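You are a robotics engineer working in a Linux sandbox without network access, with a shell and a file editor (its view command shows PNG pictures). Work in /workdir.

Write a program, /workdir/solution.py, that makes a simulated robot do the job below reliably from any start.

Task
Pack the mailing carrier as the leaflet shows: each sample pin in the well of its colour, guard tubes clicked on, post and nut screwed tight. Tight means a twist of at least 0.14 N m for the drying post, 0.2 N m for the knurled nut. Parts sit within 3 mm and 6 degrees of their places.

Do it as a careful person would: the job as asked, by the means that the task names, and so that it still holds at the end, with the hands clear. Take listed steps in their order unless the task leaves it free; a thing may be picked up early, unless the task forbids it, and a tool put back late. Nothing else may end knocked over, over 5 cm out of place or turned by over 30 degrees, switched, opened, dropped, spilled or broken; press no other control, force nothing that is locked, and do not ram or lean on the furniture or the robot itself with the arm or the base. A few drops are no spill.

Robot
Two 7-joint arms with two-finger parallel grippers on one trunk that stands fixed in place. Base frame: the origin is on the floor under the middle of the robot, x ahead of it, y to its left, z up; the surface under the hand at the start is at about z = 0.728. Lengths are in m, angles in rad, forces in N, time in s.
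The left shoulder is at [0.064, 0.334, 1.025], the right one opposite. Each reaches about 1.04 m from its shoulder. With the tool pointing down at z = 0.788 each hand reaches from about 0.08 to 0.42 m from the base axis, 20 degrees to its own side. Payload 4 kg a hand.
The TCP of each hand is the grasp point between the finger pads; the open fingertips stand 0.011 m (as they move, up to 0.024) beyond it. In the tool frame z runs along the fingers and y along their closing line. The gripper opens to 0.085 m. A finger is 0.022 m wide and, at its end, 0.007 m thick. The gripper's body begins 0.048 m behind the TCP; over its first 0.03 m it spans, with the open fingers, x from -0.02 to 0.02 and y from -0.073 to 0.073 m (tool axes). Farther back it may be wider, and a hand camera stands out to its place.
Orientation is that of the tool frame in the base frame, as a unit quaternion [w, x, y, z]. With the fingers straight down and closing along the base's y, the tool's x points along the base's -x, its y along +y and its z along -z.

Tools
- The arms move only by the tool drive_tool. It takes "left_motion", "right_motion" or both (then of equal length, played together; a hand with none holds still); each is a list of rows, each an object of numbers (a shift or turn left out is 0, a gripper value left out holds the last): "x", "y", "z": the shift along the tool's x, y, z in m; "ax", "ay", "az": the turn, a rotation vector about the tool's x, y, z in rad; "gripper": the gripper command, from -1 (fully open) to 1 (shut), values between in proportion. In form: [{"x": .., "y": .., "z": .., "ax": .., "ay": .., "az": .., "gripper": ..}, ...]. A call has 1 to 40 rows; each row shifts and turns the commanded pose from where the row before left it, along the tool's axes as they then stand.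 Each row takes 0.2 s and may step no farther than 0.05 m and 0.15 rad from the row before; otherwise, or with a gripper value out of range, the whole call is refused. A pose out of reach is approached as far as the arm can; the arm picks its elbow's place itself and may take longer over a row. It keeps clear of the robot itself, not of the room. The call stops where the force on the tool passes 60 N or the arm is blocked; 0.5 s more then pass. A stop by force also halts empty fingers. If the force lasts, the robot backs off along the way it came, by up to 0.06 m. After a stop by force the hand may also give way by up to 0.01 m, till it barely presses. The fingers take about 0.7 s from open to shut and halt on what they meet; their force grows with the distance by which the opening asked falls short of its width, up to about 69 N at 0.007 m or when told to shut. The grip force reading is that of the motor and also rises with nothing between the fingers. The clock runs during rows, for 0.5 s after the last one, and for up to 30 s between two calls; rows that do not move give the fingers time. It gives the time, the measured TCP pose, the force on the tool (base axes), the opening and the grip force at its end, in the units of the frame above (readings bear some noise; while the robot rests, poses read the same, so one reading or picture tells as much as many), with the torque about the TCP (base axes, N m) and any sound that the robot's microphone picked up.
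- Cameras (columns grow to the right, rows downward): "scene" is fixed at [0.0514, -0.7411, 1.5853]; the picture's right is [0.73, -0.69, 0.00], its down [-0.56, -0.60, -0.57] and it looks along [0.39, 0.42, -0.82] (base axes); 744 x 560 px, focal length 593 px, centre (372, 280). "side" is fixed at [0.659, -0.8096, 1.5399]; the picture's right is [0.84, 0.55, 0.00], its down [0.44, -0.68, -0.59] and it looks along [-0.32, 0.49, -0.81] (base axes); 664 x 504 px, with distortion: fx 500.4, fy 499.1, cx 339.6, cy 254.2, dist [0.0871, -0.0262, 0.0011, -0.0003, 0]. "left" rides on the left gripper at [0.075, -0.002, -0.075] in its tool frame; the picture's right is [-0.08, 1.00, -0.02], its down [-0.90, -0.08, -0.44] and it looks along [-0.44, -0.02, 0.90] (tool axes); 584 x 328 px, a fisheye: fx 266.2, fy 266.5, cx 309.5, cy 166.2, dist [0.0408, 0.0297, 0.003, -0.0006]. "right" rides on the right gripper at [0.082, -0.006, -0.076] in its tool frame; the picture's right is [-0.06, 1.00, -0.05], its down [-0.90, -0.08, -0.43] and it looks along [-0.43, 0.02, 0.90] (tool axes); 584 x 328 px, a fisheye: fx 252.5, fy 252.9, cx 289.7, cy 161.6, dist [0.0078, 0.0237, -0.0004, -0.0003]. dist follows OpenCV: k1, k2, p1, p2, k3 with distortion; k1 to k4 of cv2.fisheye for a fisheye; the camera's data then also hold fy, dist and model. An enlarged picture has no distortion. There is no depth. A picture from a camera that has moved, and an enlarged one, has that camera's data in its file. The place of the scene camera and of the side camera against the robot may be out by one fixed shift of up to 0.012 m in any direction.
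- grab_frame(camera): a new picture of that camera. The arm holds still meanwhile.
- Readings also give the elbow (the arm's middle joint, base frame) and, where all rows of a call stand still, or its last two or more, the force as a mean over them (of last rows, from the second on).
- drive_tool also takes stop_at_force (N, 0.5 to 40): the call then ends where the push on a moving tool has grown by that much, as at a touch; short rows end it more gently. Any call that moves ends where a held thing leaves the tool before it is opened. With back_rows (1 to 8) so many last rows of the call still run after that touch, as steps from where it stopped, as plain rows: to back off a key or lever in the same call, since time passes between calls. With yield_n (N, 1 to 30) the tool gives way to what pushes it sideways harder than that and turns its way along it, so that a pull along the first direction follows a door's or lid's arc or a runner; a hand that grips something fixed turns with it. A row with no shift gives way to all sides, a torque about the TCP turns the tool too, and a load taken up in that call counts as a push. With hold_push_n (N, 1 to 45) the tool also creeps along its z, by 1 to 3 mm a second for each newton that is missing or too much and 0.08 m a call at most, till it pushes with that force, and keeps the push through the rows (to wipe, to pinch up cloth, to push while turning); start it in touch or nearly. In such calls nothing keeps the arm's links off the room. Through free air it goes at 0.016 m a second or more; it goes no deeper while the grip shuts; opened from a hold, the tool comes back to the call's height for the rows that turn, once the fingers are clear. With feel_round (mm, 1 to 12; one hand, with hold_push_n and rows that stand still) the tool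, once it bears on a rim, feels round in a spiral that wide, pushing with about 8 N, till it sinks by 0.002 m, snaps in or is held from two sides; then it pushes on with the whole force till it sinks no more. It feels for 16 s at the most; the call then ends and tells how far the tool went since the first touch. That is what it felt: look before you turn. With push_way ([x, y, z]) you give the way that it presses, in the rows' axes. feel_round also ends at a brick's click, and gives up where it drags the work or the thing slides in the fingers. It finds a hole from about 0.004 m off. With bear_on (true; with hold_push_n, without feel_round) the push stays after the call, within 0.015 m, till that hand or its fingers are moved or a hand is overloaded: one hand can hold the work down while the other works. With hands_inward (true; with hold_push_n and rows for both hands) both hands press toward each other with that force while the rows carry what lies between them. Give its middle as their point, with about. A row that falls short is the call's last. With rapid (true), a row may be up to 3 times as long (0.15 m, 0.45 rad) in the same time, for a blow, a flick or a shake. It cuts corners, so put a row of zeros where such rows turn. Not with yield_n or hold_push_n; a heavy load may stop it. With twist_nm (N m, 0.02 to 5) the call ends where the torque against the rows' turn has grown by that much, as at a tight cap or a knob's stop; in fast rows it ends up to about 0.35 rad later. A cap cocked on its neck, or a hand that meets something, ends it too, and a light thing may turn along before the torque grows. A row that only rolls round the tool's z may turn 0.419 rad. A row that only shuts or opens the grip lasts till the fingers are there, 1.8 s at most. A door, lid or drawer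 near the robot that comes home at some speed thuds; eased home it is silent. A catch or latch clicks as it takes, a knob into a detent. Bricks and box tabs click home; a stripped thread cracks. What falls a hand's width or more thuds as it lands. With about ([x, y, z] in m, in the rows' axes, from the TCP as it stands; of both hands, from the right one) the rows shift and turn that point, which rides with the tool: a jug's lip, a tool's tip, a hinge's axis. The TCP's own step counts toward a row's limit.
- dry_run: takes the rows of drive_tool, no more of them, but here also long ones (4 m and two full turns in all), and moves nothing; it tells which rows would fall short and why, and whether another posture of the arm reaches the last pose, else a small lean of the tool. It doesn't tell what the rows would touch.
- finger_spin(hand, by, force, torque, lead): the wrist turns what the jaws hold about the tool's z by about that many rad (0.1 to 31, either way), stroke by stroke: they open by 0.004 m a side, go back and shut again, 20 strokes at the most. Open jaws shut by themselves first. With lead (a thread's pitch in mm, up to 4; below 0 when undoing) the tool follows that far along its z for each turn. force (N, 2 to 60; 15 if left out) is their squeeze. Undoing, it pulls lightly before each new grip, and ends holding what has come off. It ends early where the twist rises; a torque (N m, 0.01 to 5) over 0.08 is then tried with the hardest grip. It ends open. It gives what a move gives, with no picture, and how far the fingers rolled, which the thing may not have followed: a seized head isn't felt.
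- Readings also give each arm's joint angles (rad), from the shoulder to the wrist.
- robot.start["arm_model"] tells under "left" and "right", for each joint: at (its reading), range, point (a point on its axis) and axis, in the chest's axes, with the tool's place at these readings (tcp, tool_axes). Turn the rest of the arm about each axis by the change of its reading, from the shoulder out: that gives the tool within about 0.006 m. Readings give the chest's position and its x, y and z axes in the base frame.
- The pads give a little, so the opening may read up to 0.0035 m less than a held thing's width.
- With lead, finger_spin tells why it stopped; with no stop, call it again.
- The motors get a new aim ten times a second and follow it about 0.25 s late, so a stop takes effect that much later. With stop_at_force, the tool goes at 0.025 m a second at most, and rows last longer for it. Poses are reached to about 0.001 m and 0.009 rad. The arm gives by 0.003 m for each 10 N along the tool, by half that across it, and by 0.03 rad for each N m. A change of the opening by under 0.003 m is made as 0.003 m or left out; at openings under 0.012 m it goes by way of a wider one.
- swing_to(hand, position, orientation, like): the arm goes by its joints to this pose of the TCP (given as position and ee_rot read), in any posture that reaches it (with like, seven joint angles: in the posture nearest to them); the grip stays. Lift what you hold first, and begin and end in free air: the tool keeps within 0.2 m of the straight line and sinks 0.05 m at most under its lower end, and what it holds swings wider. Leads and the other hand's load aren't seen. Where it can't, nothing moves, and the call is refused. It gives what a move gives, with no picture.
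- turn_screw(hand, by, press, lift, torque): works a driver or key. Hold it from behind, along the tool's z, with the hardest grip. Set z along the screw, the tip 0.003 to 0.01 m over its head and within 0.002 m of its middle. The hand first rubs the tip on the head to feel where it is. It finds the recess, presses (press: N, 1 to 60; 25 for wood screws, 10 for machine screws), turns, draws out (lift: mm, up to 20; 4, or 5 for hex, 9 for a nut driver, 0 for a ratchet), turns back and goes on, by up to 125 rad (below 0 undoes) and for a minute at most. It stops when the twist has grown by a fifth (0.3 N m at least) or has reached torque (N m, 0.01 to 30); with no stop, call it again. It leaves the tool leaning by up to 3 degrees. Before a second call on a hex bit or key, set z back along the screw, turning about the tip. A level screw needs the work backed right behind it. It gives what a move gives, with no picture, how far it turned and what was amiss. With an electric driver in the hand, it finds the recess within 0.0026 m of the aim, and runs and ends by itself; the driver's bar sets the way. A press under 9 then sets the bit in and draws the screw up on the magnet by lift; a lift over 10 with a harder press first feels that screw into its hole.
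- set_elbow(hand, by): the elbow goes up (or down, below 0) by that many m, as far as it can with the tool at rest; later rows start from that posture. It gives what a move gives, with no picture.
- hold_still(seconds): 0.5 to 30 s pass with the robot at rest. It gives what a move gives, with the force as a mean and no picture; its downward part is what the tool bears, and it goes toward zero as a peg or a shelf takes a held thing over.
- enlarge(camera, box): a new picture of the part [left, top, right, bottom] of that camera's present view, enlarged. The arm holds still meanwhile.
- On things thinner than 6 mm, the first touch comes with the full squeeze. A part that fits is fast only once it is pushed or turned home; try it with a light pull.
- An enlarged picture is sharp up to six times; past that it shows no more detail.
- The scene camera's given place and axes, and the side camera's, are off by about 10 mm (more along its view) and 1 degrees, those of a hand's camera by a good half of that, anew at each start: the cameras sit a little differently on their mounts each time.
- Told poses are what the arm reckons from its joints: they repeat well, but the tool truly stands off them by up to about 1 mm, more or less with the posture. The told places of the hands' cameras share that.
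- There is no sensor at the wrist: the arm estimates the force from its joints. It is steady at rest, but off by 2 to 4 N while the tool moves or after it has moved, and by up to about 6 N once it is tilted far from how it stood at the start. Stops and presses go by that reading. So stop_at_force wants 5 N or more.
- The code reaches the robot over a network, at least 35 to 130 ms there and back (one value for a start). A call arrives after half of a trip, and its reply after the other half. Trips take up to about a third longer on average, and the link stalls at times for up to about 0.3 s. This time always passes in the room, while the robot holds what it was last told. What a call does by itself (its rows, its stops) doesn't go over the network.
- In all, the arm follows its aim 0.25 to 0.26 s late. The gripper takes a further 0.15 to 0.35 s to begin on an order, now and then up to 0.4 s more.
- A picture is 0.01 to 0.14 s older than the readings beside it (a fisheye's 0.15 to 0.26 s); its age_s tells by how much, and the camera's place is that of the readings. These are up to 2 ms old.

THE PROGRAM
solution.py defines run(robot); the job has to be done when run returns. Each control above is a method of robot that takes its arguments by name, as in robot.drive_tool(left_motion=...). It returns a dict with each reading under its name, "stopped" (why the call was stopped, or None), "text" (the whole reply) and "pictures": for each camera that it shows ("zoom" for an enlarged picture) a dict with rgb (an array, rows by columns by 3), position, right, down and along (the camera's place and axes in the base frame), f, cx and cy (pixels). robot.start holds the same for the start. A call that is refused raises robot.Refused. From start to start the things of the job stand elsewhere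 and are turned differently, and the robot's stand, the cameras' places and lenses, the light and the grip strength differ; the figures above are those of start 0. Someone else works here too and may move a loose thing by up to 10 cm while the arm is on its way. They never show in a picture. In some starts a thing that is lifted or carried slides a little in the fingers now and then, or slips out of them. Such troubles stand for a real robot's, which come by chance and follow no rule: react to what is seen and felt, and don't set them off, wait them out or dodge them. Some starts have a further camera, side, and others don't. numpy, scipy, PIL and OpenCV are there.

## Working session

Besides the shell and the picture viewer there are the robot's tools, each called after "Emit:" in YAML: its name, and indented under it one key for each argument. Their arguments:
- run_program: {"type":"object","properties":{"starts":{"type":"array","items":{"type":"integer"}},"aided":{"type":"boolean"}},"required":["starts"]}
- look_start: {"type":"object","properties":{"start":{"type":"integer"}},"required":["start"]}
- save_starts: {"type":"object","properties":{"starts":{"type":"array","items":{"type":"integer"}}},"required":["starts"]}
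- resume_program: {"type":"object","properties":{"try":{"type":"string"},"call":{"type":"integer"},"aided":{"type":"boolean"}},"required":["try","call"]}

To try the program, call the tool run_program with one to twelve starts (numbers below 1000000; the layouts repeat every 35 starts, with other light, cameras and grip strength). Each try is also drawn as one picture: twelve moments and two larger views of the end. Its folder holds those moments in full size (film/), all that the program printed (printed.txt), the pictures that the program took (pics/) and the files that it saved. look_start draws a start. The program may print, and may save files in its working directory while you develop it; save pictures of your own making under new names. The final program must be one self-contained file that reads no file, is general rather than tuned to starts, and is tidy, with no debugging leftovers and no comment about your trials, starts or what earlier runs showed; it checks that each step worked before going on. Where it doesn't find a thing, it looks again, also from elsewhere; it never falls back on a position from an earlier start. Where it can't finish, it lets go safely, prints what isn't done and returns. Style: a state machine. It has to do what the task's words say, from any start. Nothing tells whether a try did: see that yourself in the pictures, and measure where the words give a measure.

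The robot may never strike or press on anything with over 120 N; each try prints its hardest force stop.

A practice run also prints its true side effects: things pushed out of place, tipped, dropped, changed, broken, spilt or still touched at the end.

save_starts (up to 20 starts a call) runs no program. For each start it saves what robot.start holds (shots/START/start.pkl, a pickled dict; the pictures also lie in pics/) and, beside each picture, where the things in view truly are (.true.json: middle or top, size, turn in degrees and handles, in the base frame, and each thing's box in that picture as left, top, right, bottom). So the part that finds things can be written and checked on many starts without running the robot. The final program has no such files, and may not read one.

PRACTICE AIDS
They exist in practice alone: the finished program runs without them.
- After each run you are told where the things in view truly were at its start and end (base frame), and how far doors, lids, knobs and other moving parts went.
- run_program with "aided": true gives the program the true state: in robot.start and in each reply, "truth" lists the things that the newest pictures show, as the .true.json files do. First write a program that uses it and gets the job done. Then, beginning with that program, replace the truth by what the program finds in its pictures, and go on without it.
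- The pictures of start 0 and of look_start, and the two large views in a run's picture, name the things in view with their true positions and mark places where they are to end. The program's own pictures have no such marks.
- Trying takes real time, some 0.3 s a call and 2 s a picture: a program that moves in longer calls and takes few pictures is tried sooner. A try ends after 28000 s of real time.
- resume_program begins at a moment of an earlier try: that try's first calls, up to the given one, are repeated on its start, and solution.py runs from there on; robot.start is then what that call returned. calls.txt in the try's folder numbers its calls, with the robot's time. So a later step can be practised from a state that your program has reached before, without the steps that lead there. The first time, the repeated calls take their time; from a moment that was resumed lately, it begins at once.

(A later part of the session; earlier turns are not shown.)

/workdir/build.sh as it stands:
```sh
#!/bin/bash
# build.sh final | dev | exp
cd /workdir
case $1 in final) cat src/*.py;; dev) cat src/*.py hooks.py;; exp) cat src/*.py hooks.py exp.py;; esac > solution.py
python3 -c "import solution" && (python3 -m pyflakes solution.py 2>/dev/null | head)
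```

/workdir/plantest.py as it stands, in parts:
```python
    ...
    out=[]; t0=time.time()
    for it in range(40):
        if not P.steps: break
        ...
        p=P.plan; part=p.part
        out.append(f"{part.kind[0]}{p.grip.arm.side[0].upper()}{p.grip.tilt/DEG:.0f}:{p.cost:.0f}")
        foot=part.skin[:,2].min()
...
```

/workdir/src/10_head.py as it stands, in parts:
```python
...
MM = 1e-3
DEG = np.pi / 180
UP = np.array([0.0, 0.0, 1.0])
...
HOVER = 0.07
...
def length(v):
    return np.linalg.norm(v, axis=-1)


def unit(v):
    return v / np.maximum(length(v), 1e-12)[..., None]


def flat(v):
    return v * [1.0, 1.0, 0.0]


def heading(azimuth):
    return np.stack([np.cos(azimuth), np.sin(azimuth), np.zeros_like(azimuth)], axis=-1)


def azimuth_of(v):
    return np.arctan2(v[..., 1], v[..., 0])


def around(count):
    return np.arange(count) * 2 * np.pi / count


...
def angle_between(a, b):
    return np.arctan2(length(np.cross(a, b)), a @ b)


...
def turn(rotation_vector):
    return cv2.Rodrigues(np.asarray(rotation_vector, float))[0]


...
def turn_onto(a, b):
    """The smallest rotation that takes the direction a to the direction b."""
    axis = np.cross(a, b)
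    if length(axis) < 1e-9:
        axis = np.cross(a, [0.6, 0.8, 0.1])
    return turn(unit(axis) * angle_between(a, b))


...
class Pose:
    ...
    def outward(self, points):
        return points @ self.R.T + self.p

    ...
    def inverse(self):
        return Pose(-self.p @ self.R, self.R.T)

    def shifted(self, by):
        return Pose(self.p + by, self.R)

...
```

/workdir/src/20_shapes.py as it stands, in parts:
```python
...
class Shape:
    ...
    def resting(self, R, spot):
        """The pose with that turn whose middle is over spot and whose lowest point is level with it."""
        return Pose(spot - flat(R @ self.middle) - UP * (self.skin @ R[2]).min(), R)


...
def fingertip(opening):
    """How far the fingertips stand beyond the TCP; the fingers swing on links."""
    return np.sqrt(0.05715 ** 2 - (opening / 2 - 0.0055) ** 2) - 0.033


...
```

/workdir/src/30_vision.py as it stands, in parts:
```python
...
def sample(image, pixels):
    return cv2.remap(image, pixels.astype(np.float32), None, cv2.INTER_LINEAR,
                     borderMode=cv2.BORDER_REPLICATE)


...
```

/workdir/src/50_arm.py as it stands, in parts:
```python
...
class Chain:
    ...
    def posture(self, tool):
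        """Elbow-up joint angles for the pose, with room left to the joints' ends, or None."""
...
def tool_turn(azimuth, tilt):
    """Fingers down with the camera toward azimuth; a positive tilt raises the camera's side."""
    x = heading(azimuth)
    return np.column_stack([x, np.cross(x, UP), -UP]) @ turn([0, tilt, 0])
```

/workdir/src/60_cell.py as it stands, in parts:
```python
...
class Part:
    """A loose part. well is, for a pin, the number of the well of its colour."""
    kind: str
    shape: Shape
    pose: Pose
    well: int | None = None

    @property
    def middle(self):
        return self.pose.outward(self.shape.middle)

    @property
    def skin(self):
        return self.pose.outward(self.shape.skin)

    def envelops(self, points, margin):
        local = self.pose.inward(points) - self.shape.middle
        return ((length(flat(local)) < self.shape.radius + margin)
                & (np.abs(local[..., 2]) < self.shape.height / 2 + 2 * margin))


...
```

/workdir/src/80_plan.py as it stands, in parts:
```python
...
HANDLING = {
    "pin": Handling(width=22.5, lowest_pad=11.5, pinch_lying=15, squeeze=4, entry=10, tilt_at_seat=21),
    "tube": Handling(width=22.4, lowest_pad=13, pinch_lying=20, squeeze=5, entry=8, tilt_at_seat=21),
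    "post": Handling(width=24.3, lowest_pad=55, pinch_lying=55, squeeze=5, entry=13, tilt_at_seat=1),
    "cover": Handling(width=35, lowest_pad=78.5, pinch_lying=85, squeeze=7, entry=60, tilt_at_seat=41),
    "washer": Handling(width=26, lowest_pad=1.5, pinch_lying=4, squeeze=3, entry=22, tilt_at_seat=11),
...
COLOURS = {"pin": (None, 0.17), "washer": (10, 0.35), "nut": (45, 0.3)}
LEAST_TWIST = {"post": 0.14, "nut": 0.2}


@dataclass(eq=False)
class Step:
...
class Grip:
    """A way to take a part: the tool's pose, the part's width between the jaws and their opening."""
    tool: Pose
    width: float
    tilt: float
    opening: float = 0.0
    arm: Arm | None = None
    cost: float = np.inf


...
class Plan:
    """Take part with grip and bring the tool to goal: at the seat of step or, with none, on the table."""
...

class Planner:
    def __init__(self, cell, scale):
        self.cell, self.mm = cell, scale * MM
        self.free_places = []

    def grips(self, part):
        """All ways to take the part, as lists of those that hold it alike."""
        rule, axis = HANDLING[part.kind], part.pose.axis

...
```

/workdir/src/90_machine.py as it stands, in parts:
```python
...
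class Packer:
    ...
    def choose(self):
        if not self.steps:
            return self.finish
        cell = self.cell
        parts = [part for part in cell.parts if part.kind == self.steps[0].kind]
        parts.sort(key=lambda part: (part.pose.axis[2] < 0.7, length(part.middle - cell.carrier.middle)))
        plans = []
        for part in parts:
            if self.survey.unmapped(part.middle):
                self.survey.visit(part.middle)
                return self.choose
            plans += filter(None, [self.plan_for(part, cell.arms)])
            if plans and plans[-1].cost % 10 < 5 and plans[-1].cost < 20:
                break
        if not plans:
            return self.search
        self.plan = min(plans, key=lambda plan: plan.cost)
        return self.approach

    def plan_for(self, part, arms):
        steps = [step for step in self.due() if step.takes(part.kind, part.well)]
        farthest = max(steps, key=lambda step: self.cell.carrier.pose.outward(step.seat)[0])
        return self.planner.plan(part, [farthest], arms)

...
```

```bash
cd /workdir && python3 - <<'EOF'
s=open('src/80_plan.py').read()
a=s.index('class Planner')
s=s[:a]+'''def cheapest(choices):
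    return min((choice for choice in choices if choice and choice.cost < np.inf),
               key=lambda choice: choice.cost, default=None)


class Planner:
    """Chooses arm, grip and goal. A part may have to be laid more handily, or stood up, on its way."""

    def __init__(self, cell, scale):
        self.cell, self.mm = cell, scale * MM
        self.free_places = []

    def grips(self, part):
        """All ways to take the part, as lists of those that hold it alike."""
        rule, axis = HANDLING[part.kind], part.pose.axis
        width = rule.width * self.mm

        def grip(R, point, bite, width):
            return Grip(Pose(point + R[:, 2] * (bite - fingertip(width)), R), width)

        if abs(axis[2]) > 0.7:
            upward, lowest = axis * np.sign(axis[2]), rule.lowest_pad * self.mm
            foot = part.middle - upward * part.shape.height / 2
            for tilt in np.radians([0, 10, -10, 20, -20, 30, 40] if axis[2] > 0 else [-35, 45]):
                point = foot + upward * (lowest + 4 * MM * np.cos(tilt) + 11 * MM * abs(np.sin(tilt)))
                yield [grip(turn_onto(UP, upward) @ tool_turn(azimuth, tilt), point, 4 * MM, width)
                       for azimuth in around(24)]
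            return
        pinch = part.pose.outward(UP * rule.pinch_lying * self.mm)
        ways = [(0, tilt, 0, pinch, width) for tilt in (0, 15, -22, -29, 30, -35, 45, 55)]
        ways += [(0, tilt, roll, pinch, width) for tilt in (0, 20) for roll in (-18, 18)]
        if part.kind == "tube":
            ways += [(90, tilt, 0, part.middle, part.shape.height) for tilt in (0, -15, 15, 30, 45)]
        for (*angles, point, span), half_turn in itertools.product(ways, (0, np.pi)):
            aside, tilt, roll = np.radians(angles)
            R = turn(axis * roll) @ tool_turn(azimuth_of(axis) + aside + half_turn, tilt)
            corner = 11 * MM * abs(R[2, 0]) + (span / 2 + 9 * MM) * abs(R[2, 1])
            room = point[2] - part.skin[:, 2].min() - 1.2 * MM
            yield [grip(R, point, min((corner - room) / R[2, 2], 6 * MM), span)]

    def pose_cost(self, arm, tool, opening, obstacles, lift):
        """How awkward and how tight it is to bring the tool down by lift to that pose."""
        strain = arm.chain.strain(tool, tool.shifted(UP * lift))
        if strain == np.inf:
            return strain
        boxes = arm.boxes(opening)
        gaps, heights = self.cell.gaps(tool, boxes, obstacles)
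        for height in np.arange(0.025, lift + 0.02, 0.03) if gaps.min() > 0 else ():
            gaps = np.minimum(gaps, self.cell.gaps(tool.shifted(UP * height), boxes, obstacles)[0])
        fingers, rest = gaps[:4].min() / MM, min(gaps[4:].min(), heights[4:].min()) / MM
        if fingers < 0.4 or rest < 3:
            return np.inf
        return strain + 3 / fingers + 8 / rest + 0.03 * abs(arm.chain.posture(tool)[6])

    def usable_grips(self, part, arms, most_tilt):
        """The best grip of each arm for each way to hold the part that leans no more from its axis."""
        obstacles = self.cell.obstacles(part)
        for grips, arm in itertools.product(self.grips(part), arms):
            if angle_between(grips[0].tool.axis, -part.pose.axis) < most_tilt * DEG:
                effort = 2 * angle_between(grips[0].tool.axis, -UP) + length(arm.tool.p - self.cell.carrier.middle)
                for slack, extra in ((12 * MM, 0.0), (6 * MM, 1.5)):
                    best = cheapest(replace(grip, arm=arm, opening=grip.width + slack, cost=effort + extra
                                            + self.pose_cost(arm, grip.tool, grip.width + slack, obstacles, HOVER))
                                    for grip in grips)
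                    if best:
                        yield best
                        break

    def deliver(self, part, grip, targets, step=None):
        """The best plan to bring the part in that grip to one of the targets: (pose, cost) pairs."""
        obstacles, held = self.cell.obstacles(part), part.pose.inverse() @ grip.tool
        lift = self.clear_height(step) if step else HOVER
        return cheapest(Plan(part, grip, pose @ held, step, grip.cost + cost
                             + self.pose_cost(grip.arm, pose @ held, grip.opening, obstacles, lift))
                        for pose, cost in targets)

    def transfer(self, part, arms, most_tilt, targets, step=None):
        best = None
        for grip in sorted(self.usable_grips(part, arms, most_tilt), key=lambda grip: grip.cost):
            if targets and (best is None or grip.cost + min(cost for _, cost in targets) + 0.6 < best.cost):
                best = cheapest([best, self.deliver(part, grip, targets, step)])
        return best

    def clear_height(self, step):
        """How high over its seat a part is clear of all that is on the carrier."""
        return self.cell.carrier.shape.height - step.seat[2] + 0.012

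    def rest_places(self, part):
        """The best few of the places where parts have stood that are free now."""
        others = cKDTree(flat(self.cell.obstacles(part)))
        rooms = [others.query(flat(place))[0] - part.shape.radius for place in self.free_places]
        ranked = sorted(zip(rooms, self.free_places), key=lambda pair: length(
            pair[1] - self.cell.carrier.pose.p + [0.12, 0, 0]) - 4 * min(pair[0], 0.04))
        return [place for room, place in ranked if room > 0.008][:5]

    @staticmethod
    def upright_at(part, foot, cost):
        upright = turn_onto(part.pose.axis, UP) @ part.pose.R
        return [(Pose(foot, turn(UP * yaw) @ upright), cost) for yaw in around(18)]

    def seat_targets(self, part, step):
        return self.upright_at(part, self.cell.carrier.pose.outward(step.seat), 0.0)

    def standing_targets(self, part):
        """Upright poses on free places from which one arm can take the part straight to the carrier."""
        def serves(arm, *points):
            return arm.chain.strain(*(Pose(p + UP * 0.14, tool_turn(azimuth_of(p - arm.chain.shoulder), 0.0))
                                      for p in points)) < np.inf

        return [target for rank, place in enumerate(self.rest_places(part))
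                if any(serves(arm, place, self.cell.carrier.pose.p) for arm in self.cell.arms)
                and not (part.upright and length(place - part.pose.p) < 0.03)
                for target in self.upright_at(part, place, DETOUR + 0.25 * rank)]

    def lying_targets(self, part):
        """Lying poses on free places from which the part can be stood up."""
        start, targets = part.pose, []
        for place, axis in itertools.product(self.rest_places(part), heading(around(10))):
            level = unit(flat(start.axis) + 1e-6)
            R = turn(UP * (azimuth_of(axis) - azimuth_of(level))) @ turn_onto(start.axis, level) @ start.R
            part.pose = part.shape.resting(R, place)
            onward = cheapest(self.usable_grips(part, self.cell.arms, STANDING_UP_TILT))
            if onward:
                targets.append((part.pose, 2 * DETOUR + onward.cost))
        part.pose = start
        return targets

    def plan(self, part, step, arms):
        return (self.transfer(part, arms, HANDLING[part.kind].tilt_at_seat, self.seat_targets(part, step), step)
                or self.transfer(part, arms, STANDING_UP_TILT, self.standing_targets(part))
                or (None if part.upright else self.transfer(part, arms, 180, self.lying_targets(part))))


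'''
s=s.replace("    tilt: float\n    opening","    opening")
s=s.replace('LEAST_TWIST = {"post": 0.14, "nut": 0.2}\n','LEAST_TWIST = {"post": 0.14, "nut": 0.2}\nSTANDING_UP_TILT = 70\nDETOUR = 10.0\n')
open('src/80_plan.py','w').write(s)
s=open('src/60_cell.py').read()
s=s.replace('''    @property
    def skin(self):
        return self.pose''','''    @property
    def upright(self):
        return self.pose.axis[2] > 0.7

    @property
    def skin(self):
        return self.pose''')
open('src/60_cell.py','w').write(s)
s=open('src/90_machine.py').read()
s=s.replace("self.planner.plan(part, [farthest], arms)","self.planner.plan(part, farthest, arms)")
s=s.replace("if plans and plans[-1].cost % 10 < 5 and plans[-1].cost < 20:","if plans and plans[-1].cost < (0.5 if part.upright else 1.5) * DETOUR:").replace("(part.pose.axis[2] < 0.7, length","(not part.upright, length")
open('src/90_machine.py','w').write(s)
for f in ('hooks.py','plantest.py'):
    s=open(f).read().replace("p.grip.tilt","np.arcsin(p.grip.tool.R[2,0])").replace("range(40)","range(32)")
    open(f,'w').write(s)
EOF
export OMP_NUM_THREADS=1; python3 plantest.py 0 1 2 3 4 5 & python3 plantest.py 6 7 8 9 10 11; wait; ./build.sh exp
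```

```text
0 19 pL10:2 pL10:2 pL10:2 pR0:2 pR-0:2 pR-0:2 tR-29:15 tR0:2 tR45:15 tL10:2 tR55:14 tR-10:2 tR-29:16 tL0:2 tL0:23 tL-29:13 tL10:2 tR-0:24 tR0:24 tR-22:16 tR-0:2 pR-0:1 cR0:2 wR-10:3 nR0:3
1 13 pR10:2 pR-0:2 pR-0:2 pL-0:2 pL-0:2 pR0:2 tL-35:13 tR-0:1 tR55:14 tR0:1 tR-29:14 tR0:1 tR-29:14 tR0:1 tR-29:14 tR0:1 tR15:23 tR-35:14 tR0:1 pR0:1 cR20:2 wR10:4 nR-3:2
2 17 pR10:2 pL20:3 pR-0:2 pL10:2 pL-0:2 pR0:2 tR-35:14 tR10:2 tL-35:13 tL10:2 tL-35:13 tR0:1 tL-35:13 tL0:2 tR-29:13 tR-0:1 tR0:23 tR-29:13 tR-0:1 pR31:14 pR0:2 cR20:2 wL10:3 nR0:2
3 28 pL-0:2 pL-0:2 pL0:2 pL-0:2 pR0:2 pR0:2 tR-29:13 tL0:1 tR-22:14 tL0:1 tL0:23 tR-29:13 tL-0:1 tL15:24 tR-29:13 tL0:1 NO-tube pL-0:1 cR20:2 wL-0:2 nL-0:2
4 16 pR-0:2 pL0:2 pR-0:2 pL0:2 pR0:2 pR0:2 tR55:13 tR-0:1 tR-29:14 tR-0:1 tL-29:13 tR0:1 tR-22:16 tR0:1 tR55:17 tR0:1 tR0:23 tR-29:13 tR-0:1 pL-0:1 cR20:2 wR0:2 nR0:1
5 16 pL-0:2 pR0:2 pR-0:2 pR0:2 pR0:2 ? tR-29:13 tR0:1 tR-29:13 tR-0:2 tL45:14 tR0:1 tR-29:13 tL0:1 tR-29:14 tR0:1 tR19:24 tR45:13 tR-0:2 pR0:1 cR10:2 wL10:2 nR0:2
6 24 pL10:2 pL10:2 pL0:2 pR-0:2 pR10:2 pL0:2 tL-29:13 tL10:2 tR-29:13 tL10:2 tR-29:13 tL0:2 tR0:23 tR-29:13 tL-0:1 tL-15:23 tR-29:13 tL-0:1 tL30:24 tR-29:13 tL-0:1 pL-0:2 cR40:3 wR10:2 nR30:13 nL0:2
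7 17 pL10:2 pL-0:2 pL0:2 pR-0:2 pL-0:2 pL0:2 tR-29:13 tL-0:1 tR-35:13 tL0:1 tR-29:13 tL-0:1 tR-29:13 tL-0:1 tR0:23 tL-29:13 tL-0:1 ? pL0:1 cR20:2 wL-10:2 nR-0:2
8 32 pR-0:2 pR10:3 pR10:2 pR-0:2 pR-0:2 pR-0:2 tR55:14 tR0:2 tL-22:13 tR0:2 tR-35:13 tR-0:2 tR0:23 tR-35:14 tR-0:1 tR0:24 tL-29:13 tR-0:1 tR15:24 tR-29:13 tR-0:2 pR-0:2 cR20:2 wR10:2 nR-3:2
9 27 pL-0:2 pL10:2 pL-0:2 pL0:2 pL-20:2 pL-10:3 tR-22:13 tL-0:2 tL-29:13 tL0:1 tL-29:15 tL-0:1 tL0:23 tL-29:13 tL-0:1 tL-0:24 tR-29:13 tL0:1 ? pL-0:1 cL30:2 wL0:2 nL0:1
10 10 pR0:2 pR0:2 pL-0:2 pL0:2 pR10:2 pR-0:2 tL-35:14 tR0:1 tL-22:14 tR0:1 tR-29:14 tR-0:1 tR-35:14 tR-0:1 tR-35:14 tR0:1 tR-22:16 tR0:1 pL-0:1 cR0:1 wR0:2 nL-0:1
11 12 pL-0:2 pL10:2 pL0:2 pL-0:2 pR-0:2 pR0:2 tR-29:13 tR0:2 tR-29:13 tR-0:1 tL-29:13 tL0:1 tR45:13 tR0:1 tR-22:20 tL-0:1 tR45:14 tL-0:1 pL-0:2 cR30:2 wR10:2 nR-0:2
```

Emit:
run_program:
  starts: [10,11]

```text
start 10: the program ran to its end; ended at 1385 s after 811 calls; force stops 0; side effects: mc sample orange on the floor; picture: runs/008_start10/film.png
truly, at the start (base frame, m): carrier base middle [0.492, -0.029, 0.745], turned -65.0 degrees; red sample pin middle [0.452, 0.274, 0.751], turned 2.0 degrees; yellow sample pin middle [0.27, 0.183, 0.751], turned -29.0 degrees; green sample pin middle [0.345, 0.047, 0.751], turned -56.0 degrees; blue sample pin middle [0.474, 0.143, 0.757], turned 69.0 degrees; orange sample pin middle [0.521, 0.257, 0.751], turned 116.0 degrees; purple sample pin middle [0.591, 0.234, 0.751], turned 74.0 degrees; carrier cover middle [0.557, -0.271, 0.775], turned -6.0 degrees; sealing washer middle [0.249, 0.085, 0.733], turned 104.0 degrees; guard tube middle [0.296, -0.246, 0.751], turned 157.0 degrees; guard tube middle [0.266, -0.1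, 0.74], turned -40.0 degrees; guard tube middle [0.403, -0.157, 0.751], turned -13.0 degrees; guard tube middle [0.288, 0.069, 0.74], turned -165.0 degrees; guard tube middle [0.34, -0.002, 0.74], turned 88.0 degrees; guard tube middle [0.229, -0.33, 0.74], turned -161.0 degrees; drying post middle [0.538, 0.152, 0.798], turned 174.0 degrees
truly, at the end (base frame, m): carrier base middle [0.492, -0.029, 0.745], turned -65.0 degrees; red sample pin middle [0.452, 0.274, 0.751], turned 2.0 degrees; yellow sample pin middle [0.27, 0.183, 0.751], turned -29.0 degrees; green sample pin middle [0.345, 0.047, 0.751], turned -56.0 degrees; blue sample pin middle [0.474, 0.143, 0.757], turned 69.0 degrees; orange sample pin middle [0.444, 0.306, 0.01], turned 137.0 degrees; purple sample pin middle [0.473, 0.012, 0.772], turned 14.0 degrees; carrier cover middle [0.557, -0.271, 0.775], turned -6.0 degrees; sealing washer middle [0.249, 0.085, 0.733], turned 104.0 degrees; guard tube middle [0.296, -0.246, 0.751], turned 157.0 degrees; guard tube middle [0.266, -0.1, 0.74], turned -40.0 degrees; guard tube middle [0.403, -0.157, 0.751], turned -13.0 degrees; guard tube middle [0.288, 0.069, 0.74], turned -165.0 degrees; guard tube middle [0.34, -0.002, 0.74], turned 88.0 degrees; guard tube middle [0.229, -0.33, 0.74], turned -161.0 degrees; drying post middle [0.51, 0.211, 0.756], turned 24.0 degrees
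approach: the pin is not where it was
search: swing_to was refused: it found no way there; nothing moved
search: swing_to was refused: it found no way there; nothing moved
search: swing_to was refused: it found no way there; nothing moved
search: swing_to was refused: it found no way there; nothing moved
left ['pin', 'tube', 'tube', 'post', 'cover', 'washer', 'nut']
real 1797 {'drive_tool': 414, 'hold_still': 92, 'enlarge': 569, 'swing_to': 32} cpu 700

start 11: the program ran to its end; ended at 440 s after 317 calls; force stops 0; side effects: the hand isn't clear of mc guard; picture: runs/008_start11/film.png
truly, at the start (base frame, m): carrier base middle [0.606, -0.019, 0.75], turned -41.0 degrees; red sample pin middle [0.432, -0.091, 0.756], turned 14.0 degrees; yellow sample pin middle [0.732, 0.047, 0.756], turned -126.0 degrees; green sample pin middle [0.414, 0.162, 0.756], turned -10.0 degrees; blue sample pin middle [0.487, -0.034, 0.756], turned -142.0 degrees; orange sample pin middle [0.682, 0.106, 0.756], turned -134.0 degrees; purple sample pin middle [0.381, -0.076, 0.756], turned -152.0 degrees; carrier cover middle [0.851, -0.172, 0.78], turned 47.0 degrees; sealing washer middle [0.571, -0.149, 0.738], turned -175.0 degrees; guard tube middle [0.699, -0.25, 0.755], turned 2.0 degrees; guard tube middle [0.482, -0.222, 0.745], turned 27.0 degrees; guard tube middle [0.52, -0.158, 0.745], turned 62.0 degrees; guard tube middle [0.481, -0.107, 0.745], turned -24.0 degrees; guard tube middle [0.606, -0.313, 0.745], turned 123.0 degrees; guard tube middle [0.608, -0.357, 0.745], turned -124.0 degrees; drying post middle [0.544, 0.17, 0.803], turned 42.0 degrees
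truly, at the end (base frame, m): carrier base middle [0.606, -0.019, 0.75], turned -41.0 degrees; red sample pin middle [0.432, -0.091, 0.756], turned 14.0 degrees; yellow sample pin middle [0.732, 0.047, 0.756], turned -126.0 degrees; green sample pin middle [0.414, 0.162, 0.756], turned -10.0 degrees; blue sample pin middle [0.649, -0.004, 0.777], turned -62.0 degrees; orange sample pin middle [0.616, 0.026, 0.777], turned -134.0 degrees; purple sample pin middle [0.381, -0.076, 0.756], turned -152.0 degrees; carrier cover middle [0.851, -0.172, 0.78], turned 47.0 degrees; sealing washer middle [0.571, -0.149, 0.738], turned -175.0 degrees; guard tube middle [0.699, -0.25, 0.755], turned 2.0 degrees; guard tube middle [0.527, -0.248, 0.745], turned -80.0 degrees; guard tube middle [0.649, -0.004, 0.791], turned -156.0 degrees; guard tube middle [0.481, -0.107, 0.745], turned -24.0 degrees; guard tube middle [0.606, -0.313, 0.745], turned 123.0 degrees; guard tube middle [0.608, -0.357, 0.745], turned -124.0 degrees; drying post middle [0.544, 0.17, 0.803], turned 42.0 degrees
take: the fingers met something
take: the tube has shifted
approach: the tube is not where it was
take: the tube has shifted
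take: the tube has shifted
take: the tube has shifted
take: the tube has shifted
take: the tube has shifted
left ['tube', 'post', 'cover', 'washer', 'nut']
real 449 {'drive_tool': 219, 'hold_still': 61, 'enlarge': 89, 'swing_to': 26} cpu 58
```

```bash
cd /workdir; cat > log.py <<'EOF'
import sys,re
# log.py run first last [all]
run,a,b=sys.argv[1],int(sys.argv[2]),int(sys.argv[3]); full=len(sys.argv)>4; n=0
for l in open(f'/workdir/runs/{run}/spy.txt'):
    if l[0].isdigit(): n=int(l.split()[0])
    if a<=n<=b:
        if not full and (' enlarge ' in l or ' hold_still ' in l and not l.rstrip().endswith("']")): continue
        l=re.sub(r"\{'(left|right)_motion': (\d+)",r"{\2",l).replace('drive_tool ','').replace(', ',' ').replace("'",'').replace('np.float64','').replace('np.float32','')
        l=re.sub(r'(\d\.\d{4})\d+',r'\1',l); l=re.sub(r' +',' ',l); l=re.sub(r'(?<=[ \[-])0\.(?=\d)','.',l)
        if not full: l=re.sub(r' q \[[^\]]*\]','',l)
        print(l.rstrip()[:420])
EOF
grep -n "# stock" -A2 runs/008_start10/spy.txt | cut -c1-900; n=$(grep -B1 "# stock" runs/008_start10/spy.txt | head -1 | cut -d' ' -f1); python3 log.py 008_start10 $((n+1)) $((n+50))
```

```text
149:   # stock [('post', None, [251.0, -234.0, 798.0]), ('pin', 4, [344.0, 47.0, 751.0]), ('pin', 5, [472.0, 144.0, 759.0]), ('tube', None, [339.0, -0.0, 737.0]), ('tube', None, [402.0, -155.0, 749.0]), ('tube', None, [288.0, 71.0, 744.0]), ('washer', None, [248.0, 85.0, 734.0]), ('tube', None, [264.0, -98.0, 738.0]), ('cover', None, [555.0, -270.0, 779.0]), ('pin', 0, [518.0, 257.0, 751.0]), ('pin', 1, [589.0, 235.0, 751.0]), ('pin', 2, [449.0, 275.0, 751.0]), ('tube', None, [294.0, -244.0, 748.0]), ('nut', None, [225.0, -212.0, 734.0]), ('tube', None, [221.0, -331.0, 738.0]), ('pin', 3, [269.0, 183.0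, 753.0])] dict_values([array([  20.5   ,  -71.3594,    0.9182,   40.4238,  117.3328, -139.1064], dtype=float32), array([  21.1277,  -75.2047,    1.2917,   41.5783,  119.0818, -140.0063], dtype=float32)])
150-   # plan pin 1 [588.52 234.63 750.62] [ 0. -0.  1.] ('left', 0, 34, np.float64(1.0), np.float64(1.9), True, [0.471, 0.012, 0.785]) cpu 0.35
151-149 216.9 approach/travel/park drive_tool r {'right_motion': 17} p [0.312, -0.4483, 1.06] F [-0.2, 0.7, 2.9] M [0.1, 0.23, 0.02] w 0.0851 0.0 q [0.0, -0.1, 0.4, 1.9, 0.0, 1.3, -0.0] 
149 216.9 approach/travel/park r {17} p [.312 -.4483 1.06] F [-.2 .7 2.9] M [.1 .23 .02] w .0851 .0
150 220.4 approach/travel l {11} p [.59 .2362 .8349] F [2.1 .2 .2] M [-.05 .36 .02] w .0347 .0
 # fit approach pic 61 sup .88 shown 1.0 moved [ .74 -.91 1.69] deg .26
 # fit approach pic 61 sup .87 shown 1.0 moved [ .76 -.89 1.74] deg .0
 # plan pin 1 [589.28 233.74 752.36] [0. 0. 1.] (left 0 34 (0.7) (1.6) True [.471 .012 .785]) cpu .33
153 223.4 take/travel l {1} p [.5885 .2331 .8339] F [1.3 2.0 -.3] M [-.34 .29 .03] w .0347 .0
154 224.7 take l {3} p [.5885 .2337 .7944] F [1.6 .9 1.1] M [-.14 .38 .09] w .0347 .1
 # fit take pic 62 sup .94 shown 1.0 moved [ .31 -.02 .01] deg .5
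 # fit take pic 62 sup .94 shown 1.0 moved [ .25 -.06 -.09] deg .0
157 227.6 take l {6 stop_at_force: 7} p [.589 .2334 .7646] F [-1.0 .8 1.4] M [-.19 -.09 .11] w .0347 .1
158 228.7 take/grip l {1} p [.589 .2335 .7647] F [-1.0 .8 1.5] M [-.17 -.09 .11] w .0216 17.6
159 230.0 carry/rise l {4} p [.589 .2337 .8045] F [1.3 -.4 -.7] M [.08 .22 .01] w .0216 17.6
 # fit measure_load pic 63 sup .87 shown .88 moved [-.07 -.35 -.23] deg .59
162 233.6 carry/travel l {9} p [.471 .0127 .8106] F [2.1 -.9 .2] M [.02 .47 .13] w .0216 16.9
 # fit measure_load pic 64 sup .89 shown .87 moved [-0. .04 -.01] deg .08
 # fit measure_carrier pic 65 sup .89 shown .97 moved [ .53 -.04 1.22] deg .0
166 235.7 insert l {1} p [.4715 .013 .804] F [1.2 .8 .5] M [-.19 .26 .13] w .0216 17.2
 # fit measure_load pic 66 sup .88 shown .87 moved [ .05 .03 -.08] deg .04
 # fit measure_carrier pic 67 sup .9 shown .94 moved [ .03 -.25 .1 ] deg .0
170 237.7 insert l {1} p [.4716 .0122 .7968] F [2.0 .6 .8] M [-.2 .46 .2] w .0216 17.0
171 239.6 insert l {7 stop_at_force: 7} p [.471 .0119 .7853] F [.9 .8 2.0] M [-.11 .31 .13] w .0216 17.0
 # fit measure_load pic 68 sup .88 shown .87 moved [ .08 -.03 -.03] deg .25
 # fit measure_carrier pic 69 sup .89 shown .87 moved [0. .24 .03] deg .0
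 # inserted pin [ .01 -.07 .33]
175 242.1 check/let_go/grip l {1} p [.4712 .0123 .7841] F [.1 -.9 1.7] M [.06 .06 .11] w .0347 .1
176 243.6 check/rise l {5} p [.4712 .0133 .8348] F [1.0 .3 -1.9] M [.0 .23 .04] w .0347 .0
 # fit measure_carrier pic 70 sup .85 shown 1.0 moved [-.17 -.21 -.18] deg .0
 # fit check pic 71 sup .95 shown .96 moved [ .15 -.16 .3 ] deg .32
 # checked pin [ .02 -.16 .3 ] .32 .95
 # plan pin 0 [518.24 257.47 751.11] [ 0. -0. 1.] (left 0 34 (0.7) (1.5) True [.516 .008 .786]) cpu .4
180 248.6 approach/travel l {14} p [.5183 .2575 .8332] F [2.4 -.6 1.3] M [.1 .33 .03] w .0347 .1 [heard: thud]
181 249.7 approach/look hold_still r {seconds: .5} p [.3121 -.4483 1.0601] F [.0 1.0 1.7] M [.04 .19 .0] w .0851 .0 [heard: thud]
 # fit approach pic 72 sup .17 shown 1.0 moved [-.6 .08 1.96] deg 1.57
 # fit approach pic 72 sup .2 shown 1.0 moved [.04 1.52 4.68] deg .0
183 250.7 recover/rise l {2} p [.5186 .2569 .8737] F [1.5 -.6 1.0] M [.09 .26 .12] w .0347 .1
184 252.9 visit/look_down/travel l {8} p [.4416 .2349 1.0536] F [1.3 .5 -1.3] M [.0 .22 .01] w .0851 .0
190 261.9 visit/look_down/travel l {2} p [.4182 .1889 1.0539] F [.5 2.1 .5] M [-.14 .12 .04] w .0851 .1
196 272.6 visit/look_down/travel l {5} p [.4389 .3827 1.0548] F [1.3 1.0 .5] M [-.08 .26 .11] w .0851 .1
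```

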